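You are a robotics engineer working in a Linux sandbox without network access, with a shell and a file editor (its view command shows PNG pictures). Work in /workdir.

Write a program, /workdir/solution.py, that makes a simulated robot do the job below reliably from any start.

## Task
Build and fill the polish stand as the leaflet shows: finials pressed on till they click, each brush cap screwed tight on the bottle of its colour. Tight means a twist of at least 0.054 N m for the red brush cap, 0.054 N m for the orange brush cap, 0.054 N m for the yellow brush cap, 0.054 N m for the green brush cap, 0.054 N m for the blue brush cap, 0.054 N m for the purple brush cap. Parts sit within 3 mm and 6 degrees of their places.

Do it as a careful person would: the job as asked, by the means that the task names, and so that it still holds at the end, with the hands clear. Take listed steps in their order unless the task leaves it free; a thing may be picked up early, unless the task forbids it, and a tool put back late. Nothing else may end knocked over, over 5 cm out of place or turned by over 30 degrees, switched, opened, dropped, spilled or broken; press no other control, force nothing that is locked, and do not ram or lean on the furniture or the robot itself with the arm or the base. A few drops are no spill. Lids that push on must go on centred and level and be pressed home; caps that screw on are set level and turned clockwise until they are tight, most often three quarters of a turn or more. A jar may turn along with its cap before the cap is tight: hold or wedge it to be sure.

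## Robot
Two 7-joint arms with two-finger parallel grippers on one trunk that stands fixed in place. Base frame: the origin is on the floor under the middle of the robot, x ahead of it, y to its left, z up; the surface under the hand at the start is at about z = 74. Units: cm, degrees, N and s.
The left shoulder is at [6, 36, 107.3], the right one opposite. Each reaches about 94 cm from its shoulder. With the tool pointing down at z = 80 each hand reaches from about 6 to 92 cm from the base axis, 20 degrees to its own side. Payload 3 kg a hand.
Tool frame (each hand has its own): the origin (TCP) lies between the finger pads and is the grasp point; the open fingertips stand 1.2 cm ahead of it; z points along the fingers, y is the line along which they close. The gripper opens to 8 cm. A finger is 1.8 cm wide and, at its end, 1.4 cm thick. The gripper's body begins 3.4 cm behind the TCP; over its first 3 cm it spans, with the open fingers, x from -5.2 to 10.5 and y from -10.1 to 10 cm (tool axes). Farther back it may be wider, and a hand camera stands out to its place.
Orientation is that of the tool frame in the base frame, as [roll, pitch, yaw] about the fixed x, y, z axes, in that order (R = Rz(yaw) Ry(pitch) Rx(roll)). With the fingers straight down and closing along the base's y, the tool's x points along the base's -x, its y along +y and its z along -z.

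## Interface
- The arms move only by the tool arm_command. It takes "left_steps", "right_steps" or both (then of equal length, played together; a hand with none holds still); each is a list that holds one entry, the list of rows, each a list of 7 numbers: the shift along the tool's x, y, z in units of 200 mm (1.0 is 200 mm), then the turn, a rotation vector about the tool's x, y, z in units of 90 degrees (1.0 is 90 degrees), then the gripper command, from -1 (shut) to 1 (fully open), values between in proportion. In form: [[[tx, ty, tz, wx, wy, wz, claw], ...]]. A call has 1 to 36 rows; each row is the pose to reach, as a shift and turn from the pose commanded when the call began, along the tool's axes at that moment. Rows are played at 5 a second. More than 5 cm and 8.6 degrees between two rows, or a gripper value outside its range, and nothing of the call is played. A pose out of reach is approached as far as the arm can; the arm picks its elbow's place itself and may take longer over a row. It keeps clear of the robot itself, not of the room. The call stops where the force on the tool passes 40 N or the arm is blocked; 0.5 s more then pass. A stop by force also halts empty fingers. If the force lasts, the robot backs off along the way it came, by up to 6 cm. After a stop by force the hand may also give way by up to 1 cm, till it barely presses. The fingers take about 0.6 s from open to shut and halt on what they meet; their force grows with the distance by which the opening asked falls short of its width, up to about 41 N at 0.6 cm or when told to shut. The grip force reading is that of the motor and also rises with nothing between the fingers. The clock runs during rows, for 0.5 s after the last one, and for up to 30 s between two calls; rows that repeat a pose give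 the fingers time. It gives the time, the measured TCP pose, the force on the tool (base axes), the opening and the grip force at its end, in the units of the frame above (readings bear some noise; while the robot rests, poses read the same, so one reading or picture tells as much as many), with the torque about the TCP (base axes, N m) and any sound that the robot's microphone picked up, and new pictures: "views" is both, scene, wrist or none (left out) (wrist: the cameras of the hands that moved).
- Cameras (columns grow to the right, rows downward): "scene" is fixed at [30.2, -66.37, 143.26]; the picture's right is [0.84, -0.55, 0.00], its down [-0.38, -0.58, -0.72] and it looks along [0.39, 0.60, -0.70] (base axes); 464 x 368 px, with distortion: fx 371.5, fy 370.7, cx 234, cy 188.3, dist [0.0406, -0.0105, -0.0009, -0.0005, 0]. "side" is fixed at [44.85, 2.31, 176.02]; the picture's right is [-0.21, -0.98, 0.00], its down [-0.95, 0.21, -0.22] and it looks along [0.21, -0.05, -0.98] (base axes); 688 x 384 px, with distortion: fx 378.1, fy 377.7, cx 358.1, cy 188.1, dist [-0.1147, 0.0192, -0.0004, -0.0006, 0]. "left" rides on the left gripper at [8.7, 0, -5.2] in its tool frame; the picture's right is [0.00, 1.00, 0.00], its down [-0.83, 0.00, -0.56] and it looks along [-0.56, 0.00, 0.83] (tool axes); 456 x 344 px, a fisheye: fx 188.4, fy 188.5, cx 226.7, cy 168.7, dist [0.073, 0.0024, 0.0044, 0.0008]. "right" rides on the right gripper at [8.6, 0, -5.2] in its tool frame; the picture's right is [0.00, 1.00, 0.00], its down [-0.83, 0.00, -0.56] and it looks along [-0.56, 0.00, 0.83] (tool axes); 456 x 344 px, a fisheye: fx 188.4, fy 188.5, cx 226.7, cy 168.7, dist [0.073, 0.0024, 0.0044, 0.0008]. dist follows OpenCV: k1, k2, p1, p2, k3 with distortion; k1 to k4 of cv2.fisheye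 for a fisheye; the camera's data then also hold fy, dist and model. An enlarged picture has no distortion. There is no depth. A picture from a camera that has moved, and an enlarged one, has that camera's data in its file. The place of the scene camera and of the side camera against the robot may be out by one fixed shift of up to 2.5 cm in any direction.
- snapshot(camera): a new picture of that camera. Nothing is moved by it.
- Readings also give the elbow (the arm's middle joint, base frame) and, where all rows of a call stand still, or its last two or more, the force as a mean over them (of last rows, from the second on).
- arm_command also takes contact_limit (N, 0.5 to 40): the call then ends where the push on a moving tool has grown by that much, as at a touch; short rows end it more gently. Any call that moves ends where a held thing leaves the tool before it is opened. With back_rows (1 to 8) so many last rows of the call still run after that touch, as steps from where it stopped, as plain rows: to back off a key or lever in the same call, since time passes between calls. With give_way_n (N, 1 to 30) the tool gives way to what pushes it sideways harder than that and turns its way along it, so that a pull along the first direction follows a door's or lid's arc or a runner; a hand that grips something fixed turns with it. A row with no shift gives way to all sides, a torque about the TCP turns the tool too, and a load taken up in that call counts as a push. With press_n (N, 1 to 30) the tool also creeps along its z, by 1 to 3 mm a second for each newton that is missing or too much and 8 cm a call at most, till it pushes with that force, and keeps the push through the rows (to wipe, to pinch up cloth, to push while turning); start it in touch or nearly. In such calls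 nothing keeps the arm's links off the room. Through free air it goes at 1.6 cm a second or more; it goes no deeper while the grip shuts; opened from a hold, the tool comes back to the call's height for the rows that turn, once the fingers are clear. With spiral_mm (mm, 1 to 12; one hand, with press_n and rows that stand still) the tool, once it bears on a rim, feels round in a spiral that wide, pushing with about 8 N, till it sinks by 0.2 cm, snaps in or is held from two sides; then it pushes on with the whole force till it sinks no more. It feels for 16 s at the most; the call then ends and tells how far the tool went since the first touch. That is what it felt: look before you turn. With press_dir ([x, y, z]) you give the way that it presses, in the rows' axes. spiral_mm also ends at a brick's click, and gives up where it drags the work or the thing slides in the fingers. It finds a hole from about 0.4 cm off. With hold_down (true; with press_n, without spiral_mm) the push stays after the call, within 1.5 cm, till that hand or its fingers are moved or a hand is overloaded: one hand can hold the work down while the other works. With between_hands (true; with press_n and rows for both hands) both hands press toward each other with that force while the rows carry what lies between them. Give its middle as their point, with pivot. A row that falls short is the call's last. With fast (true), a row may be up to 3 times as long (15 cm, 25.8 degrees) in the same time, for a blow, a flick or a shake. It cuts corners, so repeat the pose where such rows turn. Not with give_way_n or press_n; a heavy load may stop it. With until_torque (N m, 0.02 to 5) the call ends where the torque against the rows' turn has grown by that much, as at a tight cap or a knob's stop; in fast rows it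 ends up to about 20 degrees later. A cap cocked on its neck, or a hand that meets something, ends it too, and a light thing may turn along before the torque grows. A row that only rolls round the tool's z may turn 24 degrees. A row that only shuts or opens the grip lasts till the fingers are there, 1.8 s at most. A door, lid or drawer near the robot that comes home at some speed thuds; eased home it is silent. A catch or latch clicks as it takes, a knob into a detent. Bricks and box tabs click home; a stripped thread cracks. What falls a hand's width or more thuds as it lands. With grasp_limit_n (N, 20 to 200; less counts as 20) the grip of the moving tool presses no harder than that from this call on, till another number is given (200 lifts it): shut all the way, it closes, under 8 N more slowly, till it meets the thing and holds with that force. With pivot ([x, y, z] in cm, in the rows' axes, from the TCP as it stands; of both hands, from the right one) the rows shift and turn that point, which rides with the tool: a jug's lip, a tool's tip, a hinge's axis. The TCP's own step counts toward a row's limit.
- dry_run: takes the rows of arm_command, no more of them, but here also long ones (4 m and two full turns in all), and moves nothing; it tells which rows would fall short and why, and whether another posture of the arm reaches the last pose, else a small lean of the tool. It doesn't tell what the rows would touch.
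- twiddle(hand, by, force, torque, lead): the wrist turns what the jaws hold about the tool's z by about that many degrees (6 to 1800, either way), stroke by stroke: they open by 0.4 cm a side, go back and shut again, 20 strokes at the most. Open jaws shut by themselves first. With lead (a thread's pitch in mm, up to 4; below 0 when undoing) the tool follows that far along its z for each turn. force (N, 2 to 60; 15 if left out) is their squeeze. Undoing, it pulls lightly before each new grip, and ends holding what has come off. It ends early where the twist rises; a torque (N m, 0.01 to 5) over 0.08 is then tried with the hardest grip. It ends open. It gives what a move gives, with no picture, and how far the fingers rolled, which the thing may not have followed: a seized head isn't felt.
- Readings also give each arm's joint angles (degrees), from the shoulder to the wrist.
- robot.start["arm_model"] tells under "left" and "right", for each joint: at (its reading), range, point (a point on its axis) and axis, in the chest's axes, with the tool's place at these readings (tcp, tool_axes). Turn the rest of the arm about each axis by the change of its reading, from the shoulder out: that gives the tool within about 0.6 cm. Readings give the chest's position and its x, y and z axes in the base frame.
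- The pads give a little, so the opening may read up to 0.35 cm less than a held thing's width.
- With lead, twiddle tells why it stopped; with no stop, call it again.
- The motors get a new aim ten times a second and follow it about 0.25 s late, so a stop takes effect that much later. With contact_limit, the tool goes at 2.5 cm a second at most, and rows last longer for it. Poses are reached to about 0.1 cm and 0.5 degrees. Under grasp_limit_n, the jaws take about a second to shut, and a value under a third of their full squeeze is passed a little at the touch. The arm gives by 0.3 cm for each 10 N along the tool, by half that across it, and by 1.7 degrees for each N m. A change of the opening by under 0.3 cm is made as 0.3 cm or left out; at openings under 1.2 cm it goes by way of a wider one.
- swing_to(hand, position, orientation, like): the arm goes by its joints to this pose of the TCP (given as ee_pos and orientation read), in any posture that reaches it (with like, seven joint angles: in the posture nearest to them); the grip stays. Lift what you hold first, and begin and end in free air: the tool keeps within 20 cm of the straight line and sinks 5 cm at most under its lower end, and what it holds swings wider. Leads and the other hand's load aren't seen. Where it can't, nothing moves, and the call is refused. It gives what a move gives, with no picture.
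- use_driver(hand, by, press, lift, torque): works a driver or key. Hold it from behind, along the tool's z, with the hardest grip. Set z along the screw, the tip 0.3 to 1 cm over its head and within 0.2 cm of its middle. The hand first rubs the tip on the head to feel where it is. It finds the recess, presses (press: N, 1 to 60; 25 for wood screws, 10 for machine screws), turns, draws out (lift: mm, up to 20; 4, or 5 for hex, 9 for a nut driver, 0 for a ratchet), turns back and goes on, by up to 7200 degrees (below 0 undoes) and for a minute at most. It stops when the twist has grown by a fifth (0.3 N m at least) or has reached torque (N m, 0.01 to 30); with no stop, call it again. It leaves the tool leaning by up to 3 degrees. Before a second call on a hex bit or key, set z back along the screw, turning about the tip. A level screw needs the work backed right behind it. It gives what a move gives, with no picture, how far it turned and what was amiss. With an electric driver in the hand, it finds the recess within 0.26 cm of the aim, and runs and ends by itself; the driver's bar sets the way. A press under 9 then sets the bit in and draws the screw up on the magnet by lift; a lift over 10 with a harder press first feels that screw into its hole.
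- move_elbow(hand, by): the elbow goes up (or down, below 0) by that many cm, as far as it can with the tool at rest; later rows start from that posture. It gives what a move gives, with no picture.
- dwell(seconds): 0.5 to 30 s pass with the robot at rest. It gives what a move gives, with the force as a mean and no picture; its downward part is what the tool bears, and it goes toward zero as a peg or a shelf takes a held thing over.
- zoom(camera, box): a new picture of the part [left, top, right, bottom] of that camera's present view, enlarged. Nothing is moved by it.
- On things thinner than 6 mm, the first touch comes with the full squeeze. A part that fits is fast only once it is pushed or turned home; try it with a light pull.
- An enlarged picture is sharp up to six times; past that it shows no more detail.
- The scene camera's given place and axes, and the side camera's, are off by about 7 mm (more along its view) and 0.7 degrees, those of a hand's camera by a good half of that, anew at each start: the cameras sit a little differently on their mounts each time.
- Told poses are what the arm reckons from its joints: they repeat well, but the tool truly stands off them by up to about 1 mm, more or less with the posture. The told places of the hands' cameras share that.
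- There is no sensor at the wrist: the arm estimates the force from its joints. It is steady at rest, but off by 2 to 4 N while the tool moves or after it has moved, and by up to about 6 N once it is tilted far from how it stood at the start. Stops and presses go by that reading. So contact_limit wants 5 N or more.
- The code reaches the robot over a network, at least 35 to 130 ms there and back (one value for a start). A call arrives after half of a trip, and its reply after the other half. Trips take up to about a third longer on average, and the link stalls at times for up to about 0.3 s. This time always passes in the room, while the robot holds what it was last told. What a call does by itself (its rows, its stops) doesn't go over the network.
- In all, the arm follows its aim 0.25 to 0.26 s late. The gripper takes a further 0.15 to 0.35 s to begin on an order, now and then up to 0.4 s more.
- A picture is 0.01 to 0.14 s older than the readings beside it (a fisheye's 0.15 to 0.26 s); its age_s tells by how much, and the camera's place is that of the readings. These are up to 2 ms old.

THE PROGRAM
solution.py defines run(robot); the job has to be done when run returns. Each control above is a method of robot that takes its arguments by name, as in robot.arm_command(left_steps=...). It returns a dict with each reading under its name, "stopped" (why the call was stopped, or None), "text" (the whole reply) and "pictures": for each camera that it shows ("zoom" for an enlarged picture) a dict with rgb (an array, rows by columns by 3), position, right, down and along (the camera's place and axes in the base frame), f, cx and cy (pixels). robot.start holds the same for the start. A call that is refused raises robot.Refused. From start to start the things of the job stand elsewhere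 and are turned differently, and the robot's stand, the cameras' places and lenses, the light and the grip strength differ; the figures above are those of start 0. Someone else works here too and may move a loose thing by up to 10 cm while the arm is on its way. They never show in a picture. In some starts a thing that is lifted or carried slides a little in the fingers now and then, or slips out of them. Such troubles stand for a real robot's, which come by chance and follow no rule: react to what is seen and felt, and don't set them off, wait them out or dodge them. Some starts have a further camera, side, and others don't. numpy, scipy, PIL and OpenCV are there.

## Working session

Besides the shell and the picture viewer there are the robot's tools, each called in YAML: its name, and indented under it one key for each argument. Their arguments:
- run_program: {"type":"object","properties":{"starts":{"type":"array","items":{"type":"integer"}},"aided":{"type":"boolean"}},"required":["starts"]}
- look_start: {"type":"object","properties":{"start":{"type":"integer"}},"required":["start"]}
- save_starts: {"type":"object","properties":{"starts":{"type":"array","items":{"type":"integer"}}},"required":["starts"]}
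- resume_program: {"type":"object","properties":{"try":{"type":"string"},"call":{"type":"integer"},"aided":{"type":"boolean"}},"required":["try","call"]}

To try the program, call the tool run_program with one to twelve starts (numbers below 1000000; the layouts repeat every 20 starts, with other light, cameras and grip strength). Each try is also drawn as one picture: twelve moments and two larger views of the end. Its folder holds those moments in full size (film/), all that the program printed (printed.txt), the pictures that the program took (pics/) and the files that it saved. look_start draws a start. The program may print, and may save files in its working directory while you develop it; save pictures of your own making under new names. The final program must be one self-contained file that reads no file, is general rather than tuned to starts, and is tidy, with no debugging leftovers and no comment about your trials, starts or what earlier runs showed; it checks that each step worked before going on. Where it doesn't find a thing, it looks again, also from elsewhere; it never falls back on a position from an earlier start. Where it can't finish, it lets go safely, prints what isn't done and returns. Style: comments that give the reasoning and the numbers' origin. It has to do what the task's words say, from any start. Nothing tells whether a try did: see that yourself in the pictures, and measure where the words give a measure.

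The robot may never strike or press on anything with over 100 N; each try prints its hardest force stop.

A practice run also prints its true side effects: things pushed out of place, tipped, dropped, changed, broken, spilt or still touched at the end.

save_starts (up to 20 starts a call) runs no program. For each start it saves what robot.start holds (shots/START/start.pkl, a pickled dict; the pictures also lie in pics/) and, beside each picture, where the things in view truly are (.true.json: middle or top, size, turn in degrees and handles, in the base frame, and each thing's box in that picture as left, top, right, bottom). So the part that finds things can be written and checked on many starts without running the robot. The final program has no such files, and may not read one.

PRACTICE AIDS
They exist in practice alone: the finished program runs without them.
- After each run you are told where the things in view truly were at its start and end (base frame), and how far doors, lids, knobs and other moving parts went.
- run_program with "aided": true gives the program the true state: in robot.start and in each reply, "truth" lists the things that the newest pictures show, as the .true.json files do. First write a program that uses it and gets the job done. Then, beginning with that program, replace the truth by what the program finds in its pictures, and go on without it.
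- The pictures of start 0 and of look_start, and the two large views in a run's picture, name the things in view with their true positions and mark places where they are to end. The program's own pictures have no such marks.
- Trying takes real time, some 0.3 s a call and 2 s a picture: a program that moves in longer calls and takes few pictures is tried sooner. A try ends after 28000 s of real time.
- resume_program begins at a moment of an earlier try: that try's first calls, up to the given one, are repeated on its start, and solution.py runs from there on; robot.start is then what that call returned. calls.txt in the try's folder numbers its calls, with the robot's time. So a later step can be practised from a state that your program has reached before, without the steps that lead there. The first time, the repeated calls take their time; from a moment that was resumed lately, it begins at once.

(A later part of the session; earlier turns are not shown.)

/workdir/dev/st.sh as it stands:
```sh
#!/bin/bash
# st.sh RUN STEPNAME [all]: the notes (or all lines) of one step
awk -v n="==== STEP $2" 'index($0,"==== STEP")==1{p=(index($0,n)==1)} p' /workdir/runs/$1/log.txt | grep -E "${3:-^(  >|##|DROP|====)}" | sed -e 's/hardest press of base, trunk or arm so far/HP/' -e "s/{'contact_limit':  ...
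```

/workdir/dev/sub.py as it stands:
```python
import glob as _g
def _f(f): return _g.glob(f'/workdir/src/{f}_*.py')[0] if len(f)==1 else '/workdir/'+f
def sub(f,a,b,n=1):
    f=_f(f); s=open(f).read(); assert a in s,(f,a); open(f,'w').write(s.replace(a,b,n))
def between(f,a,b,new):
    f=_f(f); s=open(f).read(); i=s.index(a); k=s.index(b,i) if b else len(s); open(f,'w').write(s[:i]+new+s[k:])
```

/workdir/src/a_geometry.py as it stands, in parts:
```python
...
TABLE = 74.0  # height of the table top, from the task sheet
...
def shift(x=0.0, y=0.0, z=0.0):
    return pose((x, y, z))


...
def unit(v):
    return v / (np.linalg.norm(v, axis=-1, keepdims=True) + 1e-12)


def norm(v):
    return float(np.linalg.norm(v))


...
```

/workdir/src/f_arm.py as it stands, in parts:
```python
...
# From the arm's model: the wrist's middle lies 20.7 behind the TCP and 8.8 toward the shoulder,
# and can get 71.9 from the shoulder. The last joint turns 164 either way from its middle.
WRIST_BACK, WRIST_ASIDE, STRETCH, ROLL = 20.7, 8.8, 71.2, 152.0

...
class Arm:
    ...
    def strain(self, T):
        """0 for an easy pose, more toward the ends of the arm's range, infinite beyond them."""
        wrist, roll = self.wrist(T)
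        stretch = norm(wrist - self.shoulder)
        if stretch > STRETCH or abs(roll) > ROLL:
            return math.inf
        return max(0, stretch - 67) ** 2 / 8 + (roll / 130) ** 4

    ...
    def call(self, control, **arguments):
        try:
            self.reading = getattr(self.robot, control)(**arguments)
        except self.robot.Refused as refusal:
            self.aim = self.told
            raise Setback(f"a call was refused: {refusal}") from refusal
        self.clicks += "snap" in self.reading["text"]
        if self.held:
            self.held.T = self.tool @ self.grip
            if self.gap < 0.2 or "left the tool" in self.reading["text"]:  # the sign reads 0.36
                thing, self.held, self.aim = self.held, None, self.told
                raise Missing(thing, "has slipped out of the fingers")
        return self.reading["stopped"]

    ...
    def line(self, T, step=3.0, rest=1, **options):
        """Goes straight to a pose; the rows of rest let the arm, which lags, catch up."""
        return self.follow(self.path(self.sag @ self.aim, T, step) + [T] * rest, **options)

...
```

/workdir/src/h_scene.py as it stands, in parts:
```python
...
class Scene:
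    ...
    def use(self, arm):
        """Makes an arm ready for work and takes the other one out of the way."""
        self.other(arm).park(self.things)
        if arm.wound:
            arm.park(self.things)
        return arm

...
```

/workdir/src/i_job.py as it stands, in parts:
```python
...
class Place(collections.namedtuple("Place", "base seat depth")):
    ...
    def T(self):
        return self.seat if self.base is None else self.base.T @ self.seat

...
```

```bash
cd /workdir && W=150 dev/st.sh 039_start143 "yellow bottle" "^(  >|##|DROP|====)|left the tool"; W=150 dev/st.sh 039_start146 "purple bottle" "^(  >|##|DROP|====)|heard";  W=150 dev/st.sh 039_start146 "red bottle" | head -5; W=150 dev/st.sh 039_start146 "orange bottle" "^(  >|##|DROP|====)|heard|left the tool"
```

```text
==== STEP yellow bottle cpu 176
 > plan yellow bottle right [ -0.1 0. 3.19 0. 165. 0. ] 1.20
 > confirm yellow bottle 0.99 [-0.06 -0.01 0. 0. 0. 0.03]
 > grip [-0.09 0.01 0.02 -0.12 -0.22 0.03]
DROP yellow bottle [60.27 1.4 88.24 -5.42 43.56 13.17]
## Setback at the yellow bottle: the yellow bottle was dropped.
 > seated yellow bottle 0.22 [ 0.02 -0.02 0.34 -0.04 0.46 -0. ]
 > fallen yellow bottle 0.87
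 > inspect 0.89 [ 68.15 9.19 75.31 90.16 55.04 -89.61] [-0.47 -0.88 -0.02]
 > found yellow bottle [ 68.15 9.19 75.31 90.16 55.04 -89.61]
 > resync [-0.17 -0.07 0.03]
 > lay out yellow bottle left [ 51.81 8. 75.31 -127.28 0. 127.28]
 > plan yellow bottle left [ -0.75 -0.2 2.35 -80.93 46.72 -46.72] 4.99
 > confirm yellow bottle 0.91 [ 0. -0.11 0.01 -0.54 -0.01 -0.01]
 > grip [ 0.38 0.04 0. -1.02 0.3 -2.26]
 > in hand 0.93 74.30
 > hover [-0.46 0.08 -0.07 0.13 0.19 -0.05]
 > deep [-0.04 0.07 -0.09 0.13 0.19 -0.05]
 > misfit 0.04
 > unwind left [-136. -18.3 103.8 114.7 20.3 62. -41.2]
 > unwound [-38.8 5.4 12.1 115.1 -1.1 59.3 -26.4]
 > plan yellow bottle right [ -0.48 0. 3.48 0. 135. 0. ] 4.97
 > confirm yellow bottle 0.66 [0. 0.11 0.12 0.87 0. 0. ]
 > grip [ 0.03 -0.01 0.12 -1.2 0.12 1.41]
517 1085 r 8 [48.31, 8.01, 81.39] [179.7, -44.9, -1.2] F [-1.5, 0.2, -1.3] g 0.0 24.3 stopped in row 8 (right hand): the held thing left the tool; the
## Setback at the yellow bottle: the yellow bottle has slipped out of the fingers.
 > seated yellow bottle 0.00 [ 0. -0. -0. 0. -0. -0.]
 > inspect 0.96 [ 49.78 11.4 75.24 -100.17 42.68 99.68] [-0.69 0.72 -0. ]
 > found yellow bottle [ 49.78 11.4 75.24 -100.17 42.68 99.68]
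 > plan yellow bottle left [ -0.47 0. 3.37 151.81 -0. 96.71] 4.89
 > confirm yellow bottle 1.00 [ 0. -0.02 -0.04 0. 0. 0. ]
 > grip [-0.08 -0.01 0.07 -1.15 -0.03 -2.52]
542 1136 l 8 [47.31, 13.9, 81.2] [179.7, 25.1, 133.5] F [1.1, -1.1, -4.2] g 0.0 24.4 stopped in row 7 (left hand): the held thing left the tool; the c
## Setback at the yellow bottle: the yellow bottle has slipped out of the fingers.
 > unwind left [-102.3 41.6 89.6 111.9 -43.6 73.6 2.3]
 > unwound [-32.3 5.4 5.4 114.9 -0.5 59.7 -26.6]
 > seated yellow bottle 0.00 [ 0. -0. -0. 0. -0. -0.]
 > fallen yellow bottle 0.91
 > resync [-0.03 -0.06 0.16]
 > inspect 0.96 [ 49.12 11.47 75.19 -102.9 39.62 102.3 ] [-0.74 0.67 -0. ]
 > found yellow bottle [ 49.12 11.47 75.19 -102.9 39.62 102.3 ]
 > plan yellow bottle left [ -0.47 0. 2.97 151.81 -0. 96.71] 5.58
 > confirm yellow bottle 1.00 [ 0. -0. -0.05 -0.04 -0. -0. ]
 > grip [-0.05 -0.01 -0.03 -0.36 -0.09 -0.65]
 > in hand 0.95 96.90
 > hover [-0.04 -0.03 1.76 0.01 0.06 0.12]
 > deep [-0.01 0.01 0.04 -0.03 0.16 0.13]
 > misfit 0.05
 > seated yellow bottle 1.00 [-0. 0.03 0.16 -0.11 -0.19 0.07]
==== STEP purple bottle cpu 522
 > plan purple bottle right [ 0. 0. 3.2 0. 180. 0. ] 0.65
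 > confirm purple bottle 0.93 [-0.03 0.01 -0. -0. 0. 0.12]
 > grip [ 0.06 -0.01 -0.09 0.06 -0.26 0.48]
DROP purple bottle [60.14 3.57 86.38 0. -0. 90.19]
407 1081 r 2 [60.11, 3.72, 89.51] [-180.0, -0.3, -89.4] F [0.7, -0.1, 0.3] g 3.77 0.0 heard: thud
## Setback at the purple bottle: the purple bottle was dropped.
 > seated purple bottle 0.10 [ 0.01 -0.01 0.26 0.03 0.28 0. ]
 > inspect 0.96 [60.19 3.51 73.96 0.32 -0.54 0.05] [-0.01 -0.01 1. ]
 > found purple bottle [60.19 3.51 74. 0. 0. 0.05]
 > plan purple bottle right [ 0. 0. 3.6 127.28 -127.28 -0. ] 1.12
 > confirm purple bottle 0.98 [-0.09 -0.02 -0. -0. -0. 0.39]
 > grip [ 0.02 -0.02 -0.07 -0.03 -0.04 0.35]
 > in hand 0.98 84.50
 > hover [-0.02 0.02 1.73 -0.13 0.07 -0.04]
 > deep [ 0.01 0.06 -0.01 -0.13 0.07 -0.04]
 > misfit 0.01
 > seated purple bottle 0.97 [-0. 0.03 0.07 0.09 -0.14 -0.03]
==== STEP red bottle cpu 529
 > rake right 2 0 180 0
 > confirm red bottle 0.98 [ 0.02 0.03 -0. -0. -0. -0.39]
 > rake right 2 0 180 0
 > confirm red bottle 0.90 [-0.1 -0.01 -0. -0. -0. -0.13]
==== STEP orange bottle cpu 2055
 > plan orange bottle right [ 0. 0. 3.2 0. 180. 0. ] 1.05
 > confirm orange bottle 0.99 [-0.04 -0.02 -0. -0. -0. 0.55]
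 > grip [-0.08 -0.02 -0.06 -0.24 -0.19 0.13]
DROP orange bottle [ 56.67 -9.44 80.47 14.48 -30.23 49.16]
## Setback at the orange bottle: the orange bottle was dropped.
 > seated orange bottle 0.19 [ 0. 0.11 0.13 -0.41 0.92 -0.01]
 > fallen orange bottle 0.86
 > inspect 0.93 [ 55.8 -10.5 75.29 97.62 46.31 -95.96] [-0.63 -0.78 -0.01]
 > found orange bottle [ 55.8 -10.5 75.29 97.62 46.31 -95.96]
 > plan orange bottle right [ -0.47 0. 3.37 151.81 -0. 96.71] 4.72
 > confirm orange bottle 0.81 [ 0. 0.02 -0.02 0.29 -0. 0. ]
 > grip [-0.16 -0.02 -0.1 0.16 0.09 0.16]
 > in hand 0.37 66.40
 > slid? -100.76 -67.98 0.47 [ 0.4 0.18 -1.45 0.12 -9.17 0.17]
 > hover [-0.07 -0.03 1.69 -0.32 0.05 -0.27]
 > rim [ 0.03 -0.06 1.14 0.02 -0.45 0.26]
 > rim [-0.05 -0.31 1.11 0.23 -0.65 -0.09]
 > deep [-0.04 -0.59 1.1 -0.1 -0.65 0.28]
 > misfit 1.12
 > resync [-0.17 -0.04 -0.35]
 > in hand 0.22 65.70
 > slid? -140.06 -68.12 0.47 [0.19 0.06 0.04 0.14 8.36 0.12]
 > hover [ 0.04 -0.05 1.77 -0.34 -0.06 -0.23]
 > rim [ 0.08 -0.01 1.13 -0.12 -0.56 -0.28]
 > rim [-0.02 -0.3 1.1 -0.25 -0.96 -0.55]
 > deep [-0.04 -0.67 1.07 -0.24 -1.16 -0.05]
 > misfit 1.10
 > resync [-0.11 -0.07 -0.33]
 > in hand 0.31 67.10
 > slid? -119.56 -51.94 0.53 [-0.03 0.04 0.12 0.09 8.34 0.02]
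 > hover [ 0. -0.02 1.81 -0.17 0. 0.04]
 > rim [ 0.18 0.07 1.02 -0.04 -1.4 -0.09]
 > deep [ 0.25 -0.18 1.03 -0.22 -0.5 -0.75]
 > misfit 1.05
## Setback at the orange bottle: the orange bottle does not go in.
 > resync [-0.4 -0.22 -0.25]
 > in hand 0.20 64.30
 > slid? -142.03 -78.98 0.45 [ 0.2 -0.02 -0.83 -0.17 -7.85 -0.21]
 > hover [-0.01 0.01 0.41 -0.15 0.02 -0.25]
 > deep [ 0.01 0.03 0.01 -0.2 0.02 -0.24]
 > misfit 0.01
 > seated orange bottle 0.16 [-0.05 0.08 0.07 -0.23 -0.93 -0.01]
 > inspect 0.97 [55.63 -0.13 73.91 0.03 -0.03 -0.65] [-0. -0. 1.]
 > found orange bottle [55.63 -0.13 74. 0. 0. -0.65]
 > plan orange bottle right [ 0. 0.1 3.19 119.27 -119.27 15.7 ] 1.01
 > confirm orange bottle 1.00 [-0.02 -0.03 0. -0. -0. -0.58]
 > grip [-0.02 -0.01 0.04 0.19 -0.21 0. ]
878 2820 r 8 [55.61, 0.02, 82.7] [179.8, -15.2, -91.1] F [1.2, 0.1, -1.9] g 0.0 31.4 stopped in row 8 (right hand): the held thing left the tool; the 
## Setback at the orange bottle: the orange bottle has slipped out of the fingers.
 > seated orange bottle 0.10 [-0.03 0.07 0.34 -0.33 -0.72 -0.01]
 > fallen orange bottle 0.83
 > resync [-0.16 -0.03 -0.09]
 > inspect 0.93 [ 58.48 2.29 75.29 -112.54 27.05 112.08] [-0.89 0.45 -0. ]
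 > found orange bottle [ 58.48 2.29 75.29 -112.54 27.05 112.08]
 > plan orange bottle left [ -0.47 0. 3.37 151.81 -0. 96.71] 4.47
 > confirm orange bottle 0.87 [-0. 0.1 0.05 -0.05 0. -0. ]
 > grip [ 0.03 -0.05 0.07 0.18 -0.09 0.4 ]
 > in hand 0.97 80.70
 > hover [ 0.02 0.01 1.81 -0.25 -0.08 0.18]
 > deep [ 0.06 0.01 0.05 -0.25 -0.08 0.18]
 > misfit 0.06
 > seated orange bottle 1.00 [ 0.03 0.02 0.11 -0.18 0. 0.05]
```

```bash
cd /workdir && W=150 dev/st.sh 039_start144 "purple bottle" "^(  >|##|DROP|====)|TOUCH"; W=150 dev/st.sh 039_start147 "blue bottle";  W=150 dev/st.sh 039_start147 "purple bottle"; W=200 dev/st.sh 039_start145 "red bottle" "^(  >|##|DROP|====)|out of reach"
```

```text
==== STEP purple bottle cpu 89
 > plan purple bottle right [ 0. 0. 3.2 127.28 -127.28 -0. ] 1.47
 > confirm purple bottle 0.99 [-0.01 -0.05 -0. 0. -0. 0.66]
 > grip [-0.11 -0.01 0.07 -0.21 0.19 -0.72]
DROP purple bottle [ 67.45 4.36 81.97 -33.66 -23.72 69.13]
## Setback at the purple bottle: the purple bottle was dropped.
 > seated purple bottle 0.00 [ 0. 0. 0. 0. 0. -0.]
 > fallen purple bottle 0.86
 > inspect 0.95 [ 65.92 5.53 75.34 124.63 6.13 -124.14] [-1. -0.1 -0. ]
 > found purple bottle [ 65.92 5.53 75.34 124.63 6.13 -124.14]
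 > rake right 2 300 90 0
 > confirm purple bottle 1.00 [ 0. 0.04 -0.05 -0.29 0. -0. ]
 > relay purple bottle right [46. -4. 74. 0. 0. 90.]
 > plan purple bottle right [ -1.45 0. 2.55 -155.88 0. -90. ] 7.07
 > confirm purple bottle 0.97 [ 0. -0.71 -0.35 -17.39 0. -0.07]
310 668 r 11 c10 [64.94, 3.53, 78.55] [-179.4, 30.6, -156.1] F [-0.8, 0.6, -1.4] g 3.79 0.0 stopped in row 8 (right hand): TOUCH
## Setback at the purple bottle: the right hand was stopped: stopped in row 8 (right hand): the force on the tool changed by as much as was asked; the
 > resync [ 0.74 -0.22 -0.39]
 > resync [-0.18 -0.09 -0.04]
 > seated purple bottle 0.00 [ 0. 0. 0. 0. 0. -0.]
 > fallen purple bottle 0.88
 > inspect 0.90 [ 67.25 4.79 75.33 114.05 25.22 -112.58] [-0.91 -0.43 -0.01]
 > found purple bottle [ 67.25 4.79 75.33 114.05 25.22 -112.58]
 > resync [-0.11 -0.02 0.14]
 > lay out purple bottle right [ 43.81 -4. 75.31 -127.28 0. 127.28]
 > plan purple bottle right [ -0.79 0. 2.25 109.58 -0. 142.8 ] 6.07
 > resync [ 0.31 -0.03 0.18]
 > confirm purple bottle 0.95 [ 0. 0.07 -0.04 0.11 -0. 0. ]
 > grip [-0.01 -0.03 -0.05 -0.15 0. -0.04]
 > in hand 1.00 88.10
 > hover [-0.48 0.04 0.03 0.07 -0.18 0.12]
 > deep [-0.09 0.04 0.03 0.07 -0.18 0.12]
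 > misfit 0.11
 > plan purple bottle right [ -0.48 0. 3.48 0. 135. 0. ] 4.32
 > confirm purple bottle 0.92 [0. 0.02 0.16 0.67 0. 0. ]
 > grip [-0.13 -0.01 0.06 0.47 0.22 -0. ]
 > in hand 0.82 71.50
 > slid? 18.93 19.87 0.82 [-0.1 -0.01 0.07 0.2 0.28 -0.14]
 > hover [0.01 0.02 1.92 0.13 0.18 0.3 ]
 > deep [ 0.02 -0.02 0.09 0.13 0.18 0.3 ]
 > misfit 0.10
 > seated purple bottle 0.00 [ 0. 0. -0. -0. -0. -0.]
## Setback at the purple bottle: the purple bottle does not sit in its place.
 > resync [0.12 0.04 0.17]
 > seated purple bottle 0.88 [-0.08 -0.1 0.17 0.23 -0.48 -0.06]
 > found purple bottle [ 66.25 -23.41 79.6 0. -0. -97.56]
==== STEP blue bottle cpu 58
 > plan blue bottle right [ 0. 0. 3.2 127.28 -127.28 -0. ] 0.63
 > confirm blue bottle 0.92 [-0.01 0.05 -0. -0. 0. -0.52]
 > grip [-0.11 -0.05 -0.04 0.01 0. -0.15]
DROP blue bottle [65.97 -5.01 88.66 41.22 1.13 3.56]
## Setback at the blue bottle: the blue bottle was dropped.
 > seated blue bottle 0.22 [-0.03 -0.01 -0.21 -0.19 -1.13 0.02]
 > fallen blue bottle 0.78
 > inspect 0.95 [ 69.04 1.46 75.34 107.56 35.34 -105.63] [-0.81 -0.59 -0.02]
 > found blue bottle [ 69.04 1.46 75.34 107.56 35.34 -105.63]
 > rake left 3 120 90 0
 > confirm blue bottle 0.96 [ 0. 0. -0. 0.14 0. 0. ]
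 > lay out blue bottle left [ 43.81 16. 75.31 -127.28 0. 127.28]
 > plan blue bottle left [ -0.79 -0.1 2.35 -75.73 58.11 -58.11] 4.69
 > confirm blue bottle 0.42 [-0. 0.1 0.04 2.12 0. 0.04]
## Setback at the blue bottle: the blue bottle is not where it was.
 > seated blue bottle 0.17 [ 0.02 -0.02 -0.2 -0.02 1.48 0.02]
 > fallen blue bottle 0.87
 > inspect 0.94 [ 67.17 2.89 75.29 109.33 33.06 -107.15] [-0.83 -0.55 -0.02]
 > found blue bottle [ 67.17 2.89 75.29 109.33 33.06 -107.15]
 > rake right 7 300 0 25
 > confirm blue bottle 0.93 [-0. -0.08 0.05 -0.79 0. -0.02]
 > lay out blue bottle left [ 43.81 16. 75.31 -127.28 0. 127.28]
 > plan blue bottle left [ -0.8 0. 2.35 -69.28 69.28 -69.28] 4.41
 > confirm blue bottle 0.44 [ 0. -0.37 -0.21 -5.22 0. -0.1 ]
## Setback at the blue bottle: the blue bottle is not where it was.
 > seated blue bottle 0.14 [-0.04 -0.03 0.14 -0.02 -1.14 -0. ]
 > fallen blue bottle 0.86
 > inspect 0.89 [ 71.99 0.8 75.29 89.07 56.43 -86.31] [-0.43 -0.9 -0.03]
 > found blue bottle [ 71.99 0.8 75.29 89.07 56.43 -86.31]
 > lay out blue bottle right [ 43.81 16. 75.31 -127.28 0. 127.28]
 > plan blue bottle right [ -1.5 0. 2.35 127.28 -0. 127.28] 5.59
 > confirm blue bottle 0.98 [ 0. 0.05 -0.09 0.57 -0. 0.02]
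 > grip [-0.1 -0.04 -0.01 0.07 0.25 -0.28]
 > in hand 1.00 91.10
 > hover [-0.37 0.06 -0.01 -0.21 -0.13 0.1 ]
 > deep [ 0.01 0.06 0. -0.21 -0.13 0.1 ]
 > misfit 0.01
 > plan blue bottle right [ -0.48 0. 3.48 0. 135. 0. ] 4.70
 > confirm blue bottle 0.93 [ 0. -0.02 0.02 0.72 0. -0. ]
 > grip [-0.02 -0.05 0.02 0.31 0.14 -0.02]
 > in hand 0.85 73.00
 > slid? 28.70 28.73 0.85 [-0.04 0.01 0.03 0.19 0.4 -0.18]
 > hover [ 0.01 -0.1 1.81 0.02 0.01 0.01]
 > deep [-0.02 -0.1 0.05 0.09 0.01 0.08]
 > misfit 0.05
 > seated blue bottle 0.79 [-0.04 -0.04 0.01 0.27 0.47 -0.04]
==== STEP purple bottle cpu 344
 > plan purple bottle right [ 0. 0. 3.2 127.28 -127.28 -0. ] 0.59
 > confirm purple bottle 0.95 [ 0.02 0.03 -0. -0. -0. 0.71]
 > grip [-0.12 -0.04 -0.03 0.07 -0.08 0.35]
DROP purple bottle [ 61.19 -15.79 86.46 0.2 -0.11 -6.01]
## Setback at the purple bottle: the purple bottle was dropped.
 > seated purple bottle 0.23 [-0.03 0.07 -0.64 -0.24 0.51 0.04]
 > fallen purple bottle 0.82
 > inspect 0.94 [ 59.05 -15. 75.39 123.55 12.17 -118.91] [-0.98 -0.2 -0.04]
 > found purple bottle [ 59.05 -15. 75.39 123.55 12.17 -118.91]
 > plan purple bottle right [ -0.48 0. 3.48 0. 135. 0. ] 5.17
 > confirm purple bottle 0.00 [ 0. 0. 0. 0. -0. 0.]
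## Setback at the purple bottle: the purple bottle is not where it was.
 > seated purple bottle 0.22 [ 0.02 0.02 0.32 -0.2 3.21 0.2 ]
 > fallen purple bottle 0.86
 > inspect 0.91 [ 49.66 -14.1 75.31 121.81 12.91 -120.47] [-0.98 -0.21 -0.01]
 > found purple bottle [ 49.66 -14.1 75.31 121.81 12.91 -120.47]
 > plan purple bottle right [ -0.48 0. 3.48 0. 135. 0. ] 4.80
 > confirm purple bottle 0.92 [-0. -0.07 0.04 0.09 0. 0. ]
 > grip [ 0.02 -0.05 -0.01 0.19 -0.08 -0.02]
 > in hand 0.86 70.00
 > slid? 29.68 29.70 0.86 [-0.05 -0. 0.04 0.03 -0.11 0.08]
 > hover [-0.12 0.01 1.77 0.04 -0.15 -0.13]
 > deep [-0.05 0.02 0.01 0.04 -0.25 -0.03]
 > misfit 0.02
 > seated purple bottle 0.00 [ 0. 0. 0. 0. 0. -0.]
## Setback at the purple bottle: the purple bottle does not sit in its place.
 > seated purple bottle 0.84 [ 0.02 -0.04 0.05 0.07 -0.27 -0.04]
 > found purple bottle [ 68.83 -24.24 79.6 0. -0. -97.88]
==== STEP red bottle cpu 138
 > plan red bottle left [ 0. 0. 3.2 127.28 127.28 0. ] 1.23
 > resync [ 0.12 -0.08 0.16]
 > confirm red bottle 1.00 [ 0.01 -0.04 -0. -0. -0. -0.54]
 > grip [-0.07 0.01 0.02 -0.13 -0.18 -0.12]
DROP red bottle [ 65.44 -13.46 82.53 -26.21 -25.85 86.43]
## Setback at the red bottle: the red bottle was dropped.
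 > seated red bottle 0.63 [-0.03 0.05 -0.17 -0.22 -0.93 -0.06]
 > fallen red bottle 0.91
 > inspect 0.94 [ 64.72 -13.34 77.46 -80.24 0.87 159.84] [-0.8 0.02 0.6 ]
 > found red bottle [ 64.72 -13.34 77.46 -80.24 0.87 159.84]
 > plan red bottle right [ 0. 0. 3.2 0. 180. 0. ] 1.97
 > confirm red bottle 0.97 [ 0.02 -0.07 0.03 -0.13 -0. 0.1 ]
399 822 r 11 c10 [62.28, -13.18, 82.69] [180.0, -53.4, -1.2] F [-1.3, 0.0, -1.6] g 3.97 0.0 right hand out of reach, approached as far as the arm can: row 2 (row 2: joint 6 at its end (1 is at the sho
## Setback at the red bottle: the right hand was stopped: out of reach.
 > seated red bottle 0.61 [-0.03 -0.08 -0.04 0.02 -0.79 -0.06]
 > fallen red bottle 0.89
 > inspect 0.88 [ 64.72 -13.34 77.5 -81.75 0.86 159.43] [-0.81 0.02 0.58]
 > found red bottle [ 64.72 -13.34 77.5 -81.75 0.86 159.43]
 > plan red bottle right [ 0. 0. 3.6 0. 180. 0. ] 2.01
 > confirm red bottle 0.94 [-0.01 -0.05 -0.01 0.09 -0. -0.06]
419 874 r 3 c10 [61.88, -13.22, 83.99] [179.6, -54.4, -1.2] F [-0.3, -1.8, -0.7] g 3.78 0.1 right hand out of reach, approached as far as the arm can: row 3 (row 3: joint 6 at its end (1 is at the sho
## Setback at the red bottle: the right hand was stopped: out of reach.
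 > seated red bottle 0.60 [-0.04 -0.04 0.01 -0.13 -0.17 -0.03]
 > fallen red bottle 0.86
 > inspect 0.88 [ 64.74 -13.35 77.45 -81.32 0.52 159.37] [-0.81 0.01 0.59]
 > found red bottle [ 64.74 -13.35 77.45 -81.32 0.52 159.37]
 > unwind right [ 48.3 39.6 -88.5 112. 41.9 72.1 -55.2]
 > unwound [-27.4 5.6 0.5 114.7 -0.1 59.6 -27. ]
 > plan red bottle left [ 0. 0. 3.6 0. 180. 0. ] 2.19
 > confirm red bottle 0.99 [-0.07 0.06 -0.1 0.12 0. -0.08]
 > grip [-0.08 0.01 0.01 0.28 0.03 0.08]
 > in hand 0.69 89.10
 > slid? -20.31 91.17 1.00 [-0.04 0. 0.14 -0.14 -3.37 -0.06]
 > hover [0.03 0.02 1.81 0. 0.24 0.37]
 > deep [0.07 0.03 0.03 0. 0.24 0.27]
 > misfit 0.03
 > seated red bottle 1.00 [ 0.02 0.03 0.07 -0.1 -0.15 0.16]
```

```bash
cd /workdir && cat > /tmp/ed.py <<'EOF'
exec(open('/workdir/dev/sub.py').read())
sub('f','''# and can get 71.9 from the shoulder. The last joint turns 164 either way from its middle.
WRIST_BACK, WRIST_ASIDE, STRETCH, ROLL = 20.7, 8.8, 71.2, 152.0''','''# and can get 71.9 from the shoulder. The last joint turns 164 either way from its middle, and the
# one before it bends back by 33 at most. The limits here leave a margin.
WRIST_BACK, WRIST_ASIDE, STRETCH, ROLL, BEND = 20.7, 8.8, 71.2, 152.0, -22.0
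UPPER_ARM, FOREARM, CRANK = 32.7, 39.3, 12.1  # the forearm's axis is off its length by the crank''')
sub('f','''        stretch = norm(wrist - self.shoulder)
        if stretch > STRETCH or abs(roll) > ROLL:
            return math.inf
''','''        span = wrist - self.shoulder
        stretch = norm(span)
        if stretch > STRETCH or abs(roll) > ROLL:
            return math.inf
        # With the elbow up, the forearm slopes down; the hand can point but little above its line.
        cosine = (FOREARM ** 2 + stretch ** 2 - UPPER_ARM ** 2) / (2 * FOREARM * stretch)
        slope = math.atan2(-T[2, 2], T[:2, 2] @ unit(span[:2])) + math.asin(span[2] / stretch)
        if math.degrees(slope - math.acos(cosine)) - CRANK < BEND:
            return math.inf
''')
sub('f','''                thing, self.held, self.aim = self.held, None, self.told
''','''                thing, self.held, self.aim = self.held, None, self.told
                thing.T = shift(z=TABLE - thing.T[2, 3]) @ thing.T
''')
sub('h','''        if arm.wound:
            arm.park''','''        if arm.wound and not arm.held:
            arm.park''')
EOF
python3 /tmp/ed.py; (python3 dev/planall.py > /tmp/pa_new.txt & sed 's/^R=\[\];/BEND=-99; R=[];/' dev/planall.py > /tmp/planall_old.py; python3 /tmp/planall_old.py > /tmp/pa_old.txt; wait); diff <(sed 's/ [0-9]*s$//' /tmp/pa_old.txt) <(sed 's/ [0-9]*s$//' /tmp/pa_new.txt); cat /tmp/pa_new.txt | cut -c1-220
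```

```text
0 r1 r2 r2 r2 r1 l1 l1 r2 l3 r1 l1 l0 l0 l0 l0 l0 l0 ('plan', 'left', 27, ([ -5.95,   0.  ,  15.8 ,   0.  , 172.5 ,  -0.  ]), np.float64(10.57750034487289)) 20s
1 r0 r2 r2 r1 r2 l1 r1 r1 l1 r1 r1 l0 l1 l1 l0 l1 l1 ('plan', 'right', 0, ([   6.1 ,   -0.  ,   15.75, -173.87,    0.  ,   46.59]), np.float64(0.4520537967192807)) 21s
2 r0 r2 r2 r3 r2 r1 r1 r1 r1 r1 r2 r1 l0 l1 l2 r1 l1 ('plan', 'left', 0, ([ -6.25,   0.  ,  15.6 ,   0.  , 120.  ,  -0.  ]), np.float64(1.6609845558660608)) 23s
3 r1 r2 r2 r1 r1 l1 r1 r1 r1 r1 r1 l1 l0 l1 l0 l1 l1 ('plan', 'right', 0, ([   6.22,   -0.  ,   15.64, -161.44,    0.  ,   79.61]), np.float64(1.6307086386715057)) 22s
4 r0 r2 r2 r1 r1 r1 r1 r1 r1 r1 r1 l1 l1 l1 r1 r1 l1 ('plan', 'left', 0, ([ -6.18,   0.  ,  15.68,   0.  , 135.  ,  -0.  ]), np.float64(0.8965704517973114)) 22s
5 r1 r2 r2 r2 r1 r1 r1 r1 l1 r1 r1 r1 l1 l1 r1 r1 l1 ('plan', 'right', 0, ([   6.18,   -0.  ,   15.68, -166.3 ,    0.  ,   68.88]), np.float64(0.7898769309453048)) 22s
6 r5 r2 r2 r2 r2 r1 r1 r1 l4 r1 r1 l1 l0 l1 l1 r1 l1 ('plan', 'left', 0, ([ -6.25,   0.  ,  15.6 ,   0.  , 120.  ,  -0.  ]), np.float64(1.8923751998027771)) 22s
7 ('rake', 'right', 2, -90, 180, 0) r1 r2 r2 r2 r1 r1 r1 r1 r1 r2 r2 l1 l0 l1 l1 r1 l1 ('plan', 'right', 0, ([   6.25,   -0.  ,   15.6 , -155.88,    0.  ,   90.  ]), np.float64(1.6639773965137017)) 26s
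8 ('rake', 'right', 2, -90, 180, 12) r2 r2 r2 r2 r2 r1 r1 r1 r1 r1 r1 r0 l1 r3 r1 r1 r1 ('plan', 'right', 12, ([   6.18,   -0.  ,   15.68, -166.3 ,    0.  ,   68.88]), np.float64(2.296918988810085)) 21s
9 r1 r2 r2 r2 r1 r1 r1 r1 r2 l1 r1 l1 l0 l1 l1 l1 l1 ('plan', 'right', 12, ([   6.1 ,   -0.  ,   15.75, -173.87,    0.  ,   46.59]), np.float64(2.2443335169550074)) 25s
10 r0 l2 r2 l3 r1 l1 l1 r3 l1 l1 l1 l0 l0 l0 l0 l0 l0 ('plan', 'left', 18, ([  5.85,   0.  ,  15.8 ,   0.  , 172.5 ,   0.  ]), np.float64(5.520778593199923)) 23s
11 ('rake', 'right', 2, -90, 180, 12) r1 r2 r2 r2 r2 r1 r1 r1 r1 r1 r2 l2 l0 l1 l1 r1 l1 ('plan', 'right', 0, ([   6.25,   -0.  ,   15.6 , -155.88,    0.  ,   90.  ]), np.float64(3.04470987011535)) 24s
12 r1 r2 r2 r2 r1 r1 r1 r1 l1 r1 r2 l1 l0 l1 l1 r1 l1 ('plan', 'right', 0, ([   6.22,   -0.  ,   15.64, -161.44,    0.  ,   79.61]), np.float64(0.9616032280807786)) 18s
13 r0 r2 r2 r3 r2 r1 r1 r2 l2 r1 r1 l1 l0 l1 l1 r1 l1 ('plan', 'left', 12, ([ -6.18,   0.  ,  15.68,   0.  , 135.  ,  -0.  ]), np.float64(2.2522943229494228)) 22s
14 r0 r2 r2 r2 r2 r1 r1 r1 r1 r1 r1 r1 l1 l1 r1 r1 l1 ('plan', 'right', 0, ([   6.25,   -0.  ,   15.6 , -155.88,    0.  ,   90.  ]), np.float64(1.8169029836153365)) 22s
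15 r0 r2 r2 r1 r1 l1 r1 r8 r1 r1 l6 l0 l0 l1 l0 r1 l1 ('plan', 'left', 0, ([ -6.22,   0.  ,  15.64,   0.  , 127.5 ,  -0.  ]), np.float64(1.6060163152358244)) 24s
16 r1 r2 r2 r1 r2 r1 r1 r1 l1 r1 l5 r0 l1 l1 r1 r1 l1 ('plan', 'left', 0, ([ -6.1 ,   0.  ,  15.75,   0.  , 150.  ,  -0.  ]), np.float64(0.349061702227238)) 21s
17 r1 r2 r2 r1 r1 l1 r1 r1 r1 r1 r1 l1 l1 l1 l0 r1 l1 ('plan', 'right', 12, ([   6.18,   -0.  ,   15.68, -166.3 ,    0.  ,   68.88]), np.float64(2.2701102949845002)) 20s
18 r1 r2 r2 r1 r1 l1 r1 r1 r1 l1 l2 r1 l0 l1 l1 r1 l1 ('plan', 'left', 0, ([ -6.18,   0.  ,  15.68,   0.  , 135.  ,  -0.  ]), np.float64(0.7951633065643352)) 19s
19 r0 r2 r2 r1 r1 l1 r1 r2 r1 r1 r1 l0 l0 l1 r1 r1 l1 ('plan', 'left', 0, ([ -6.18,   0.  ,  15.68,   0.  , 135.  ,  -0.  ]), np.float64(0.6176523474337694)) 21s
```

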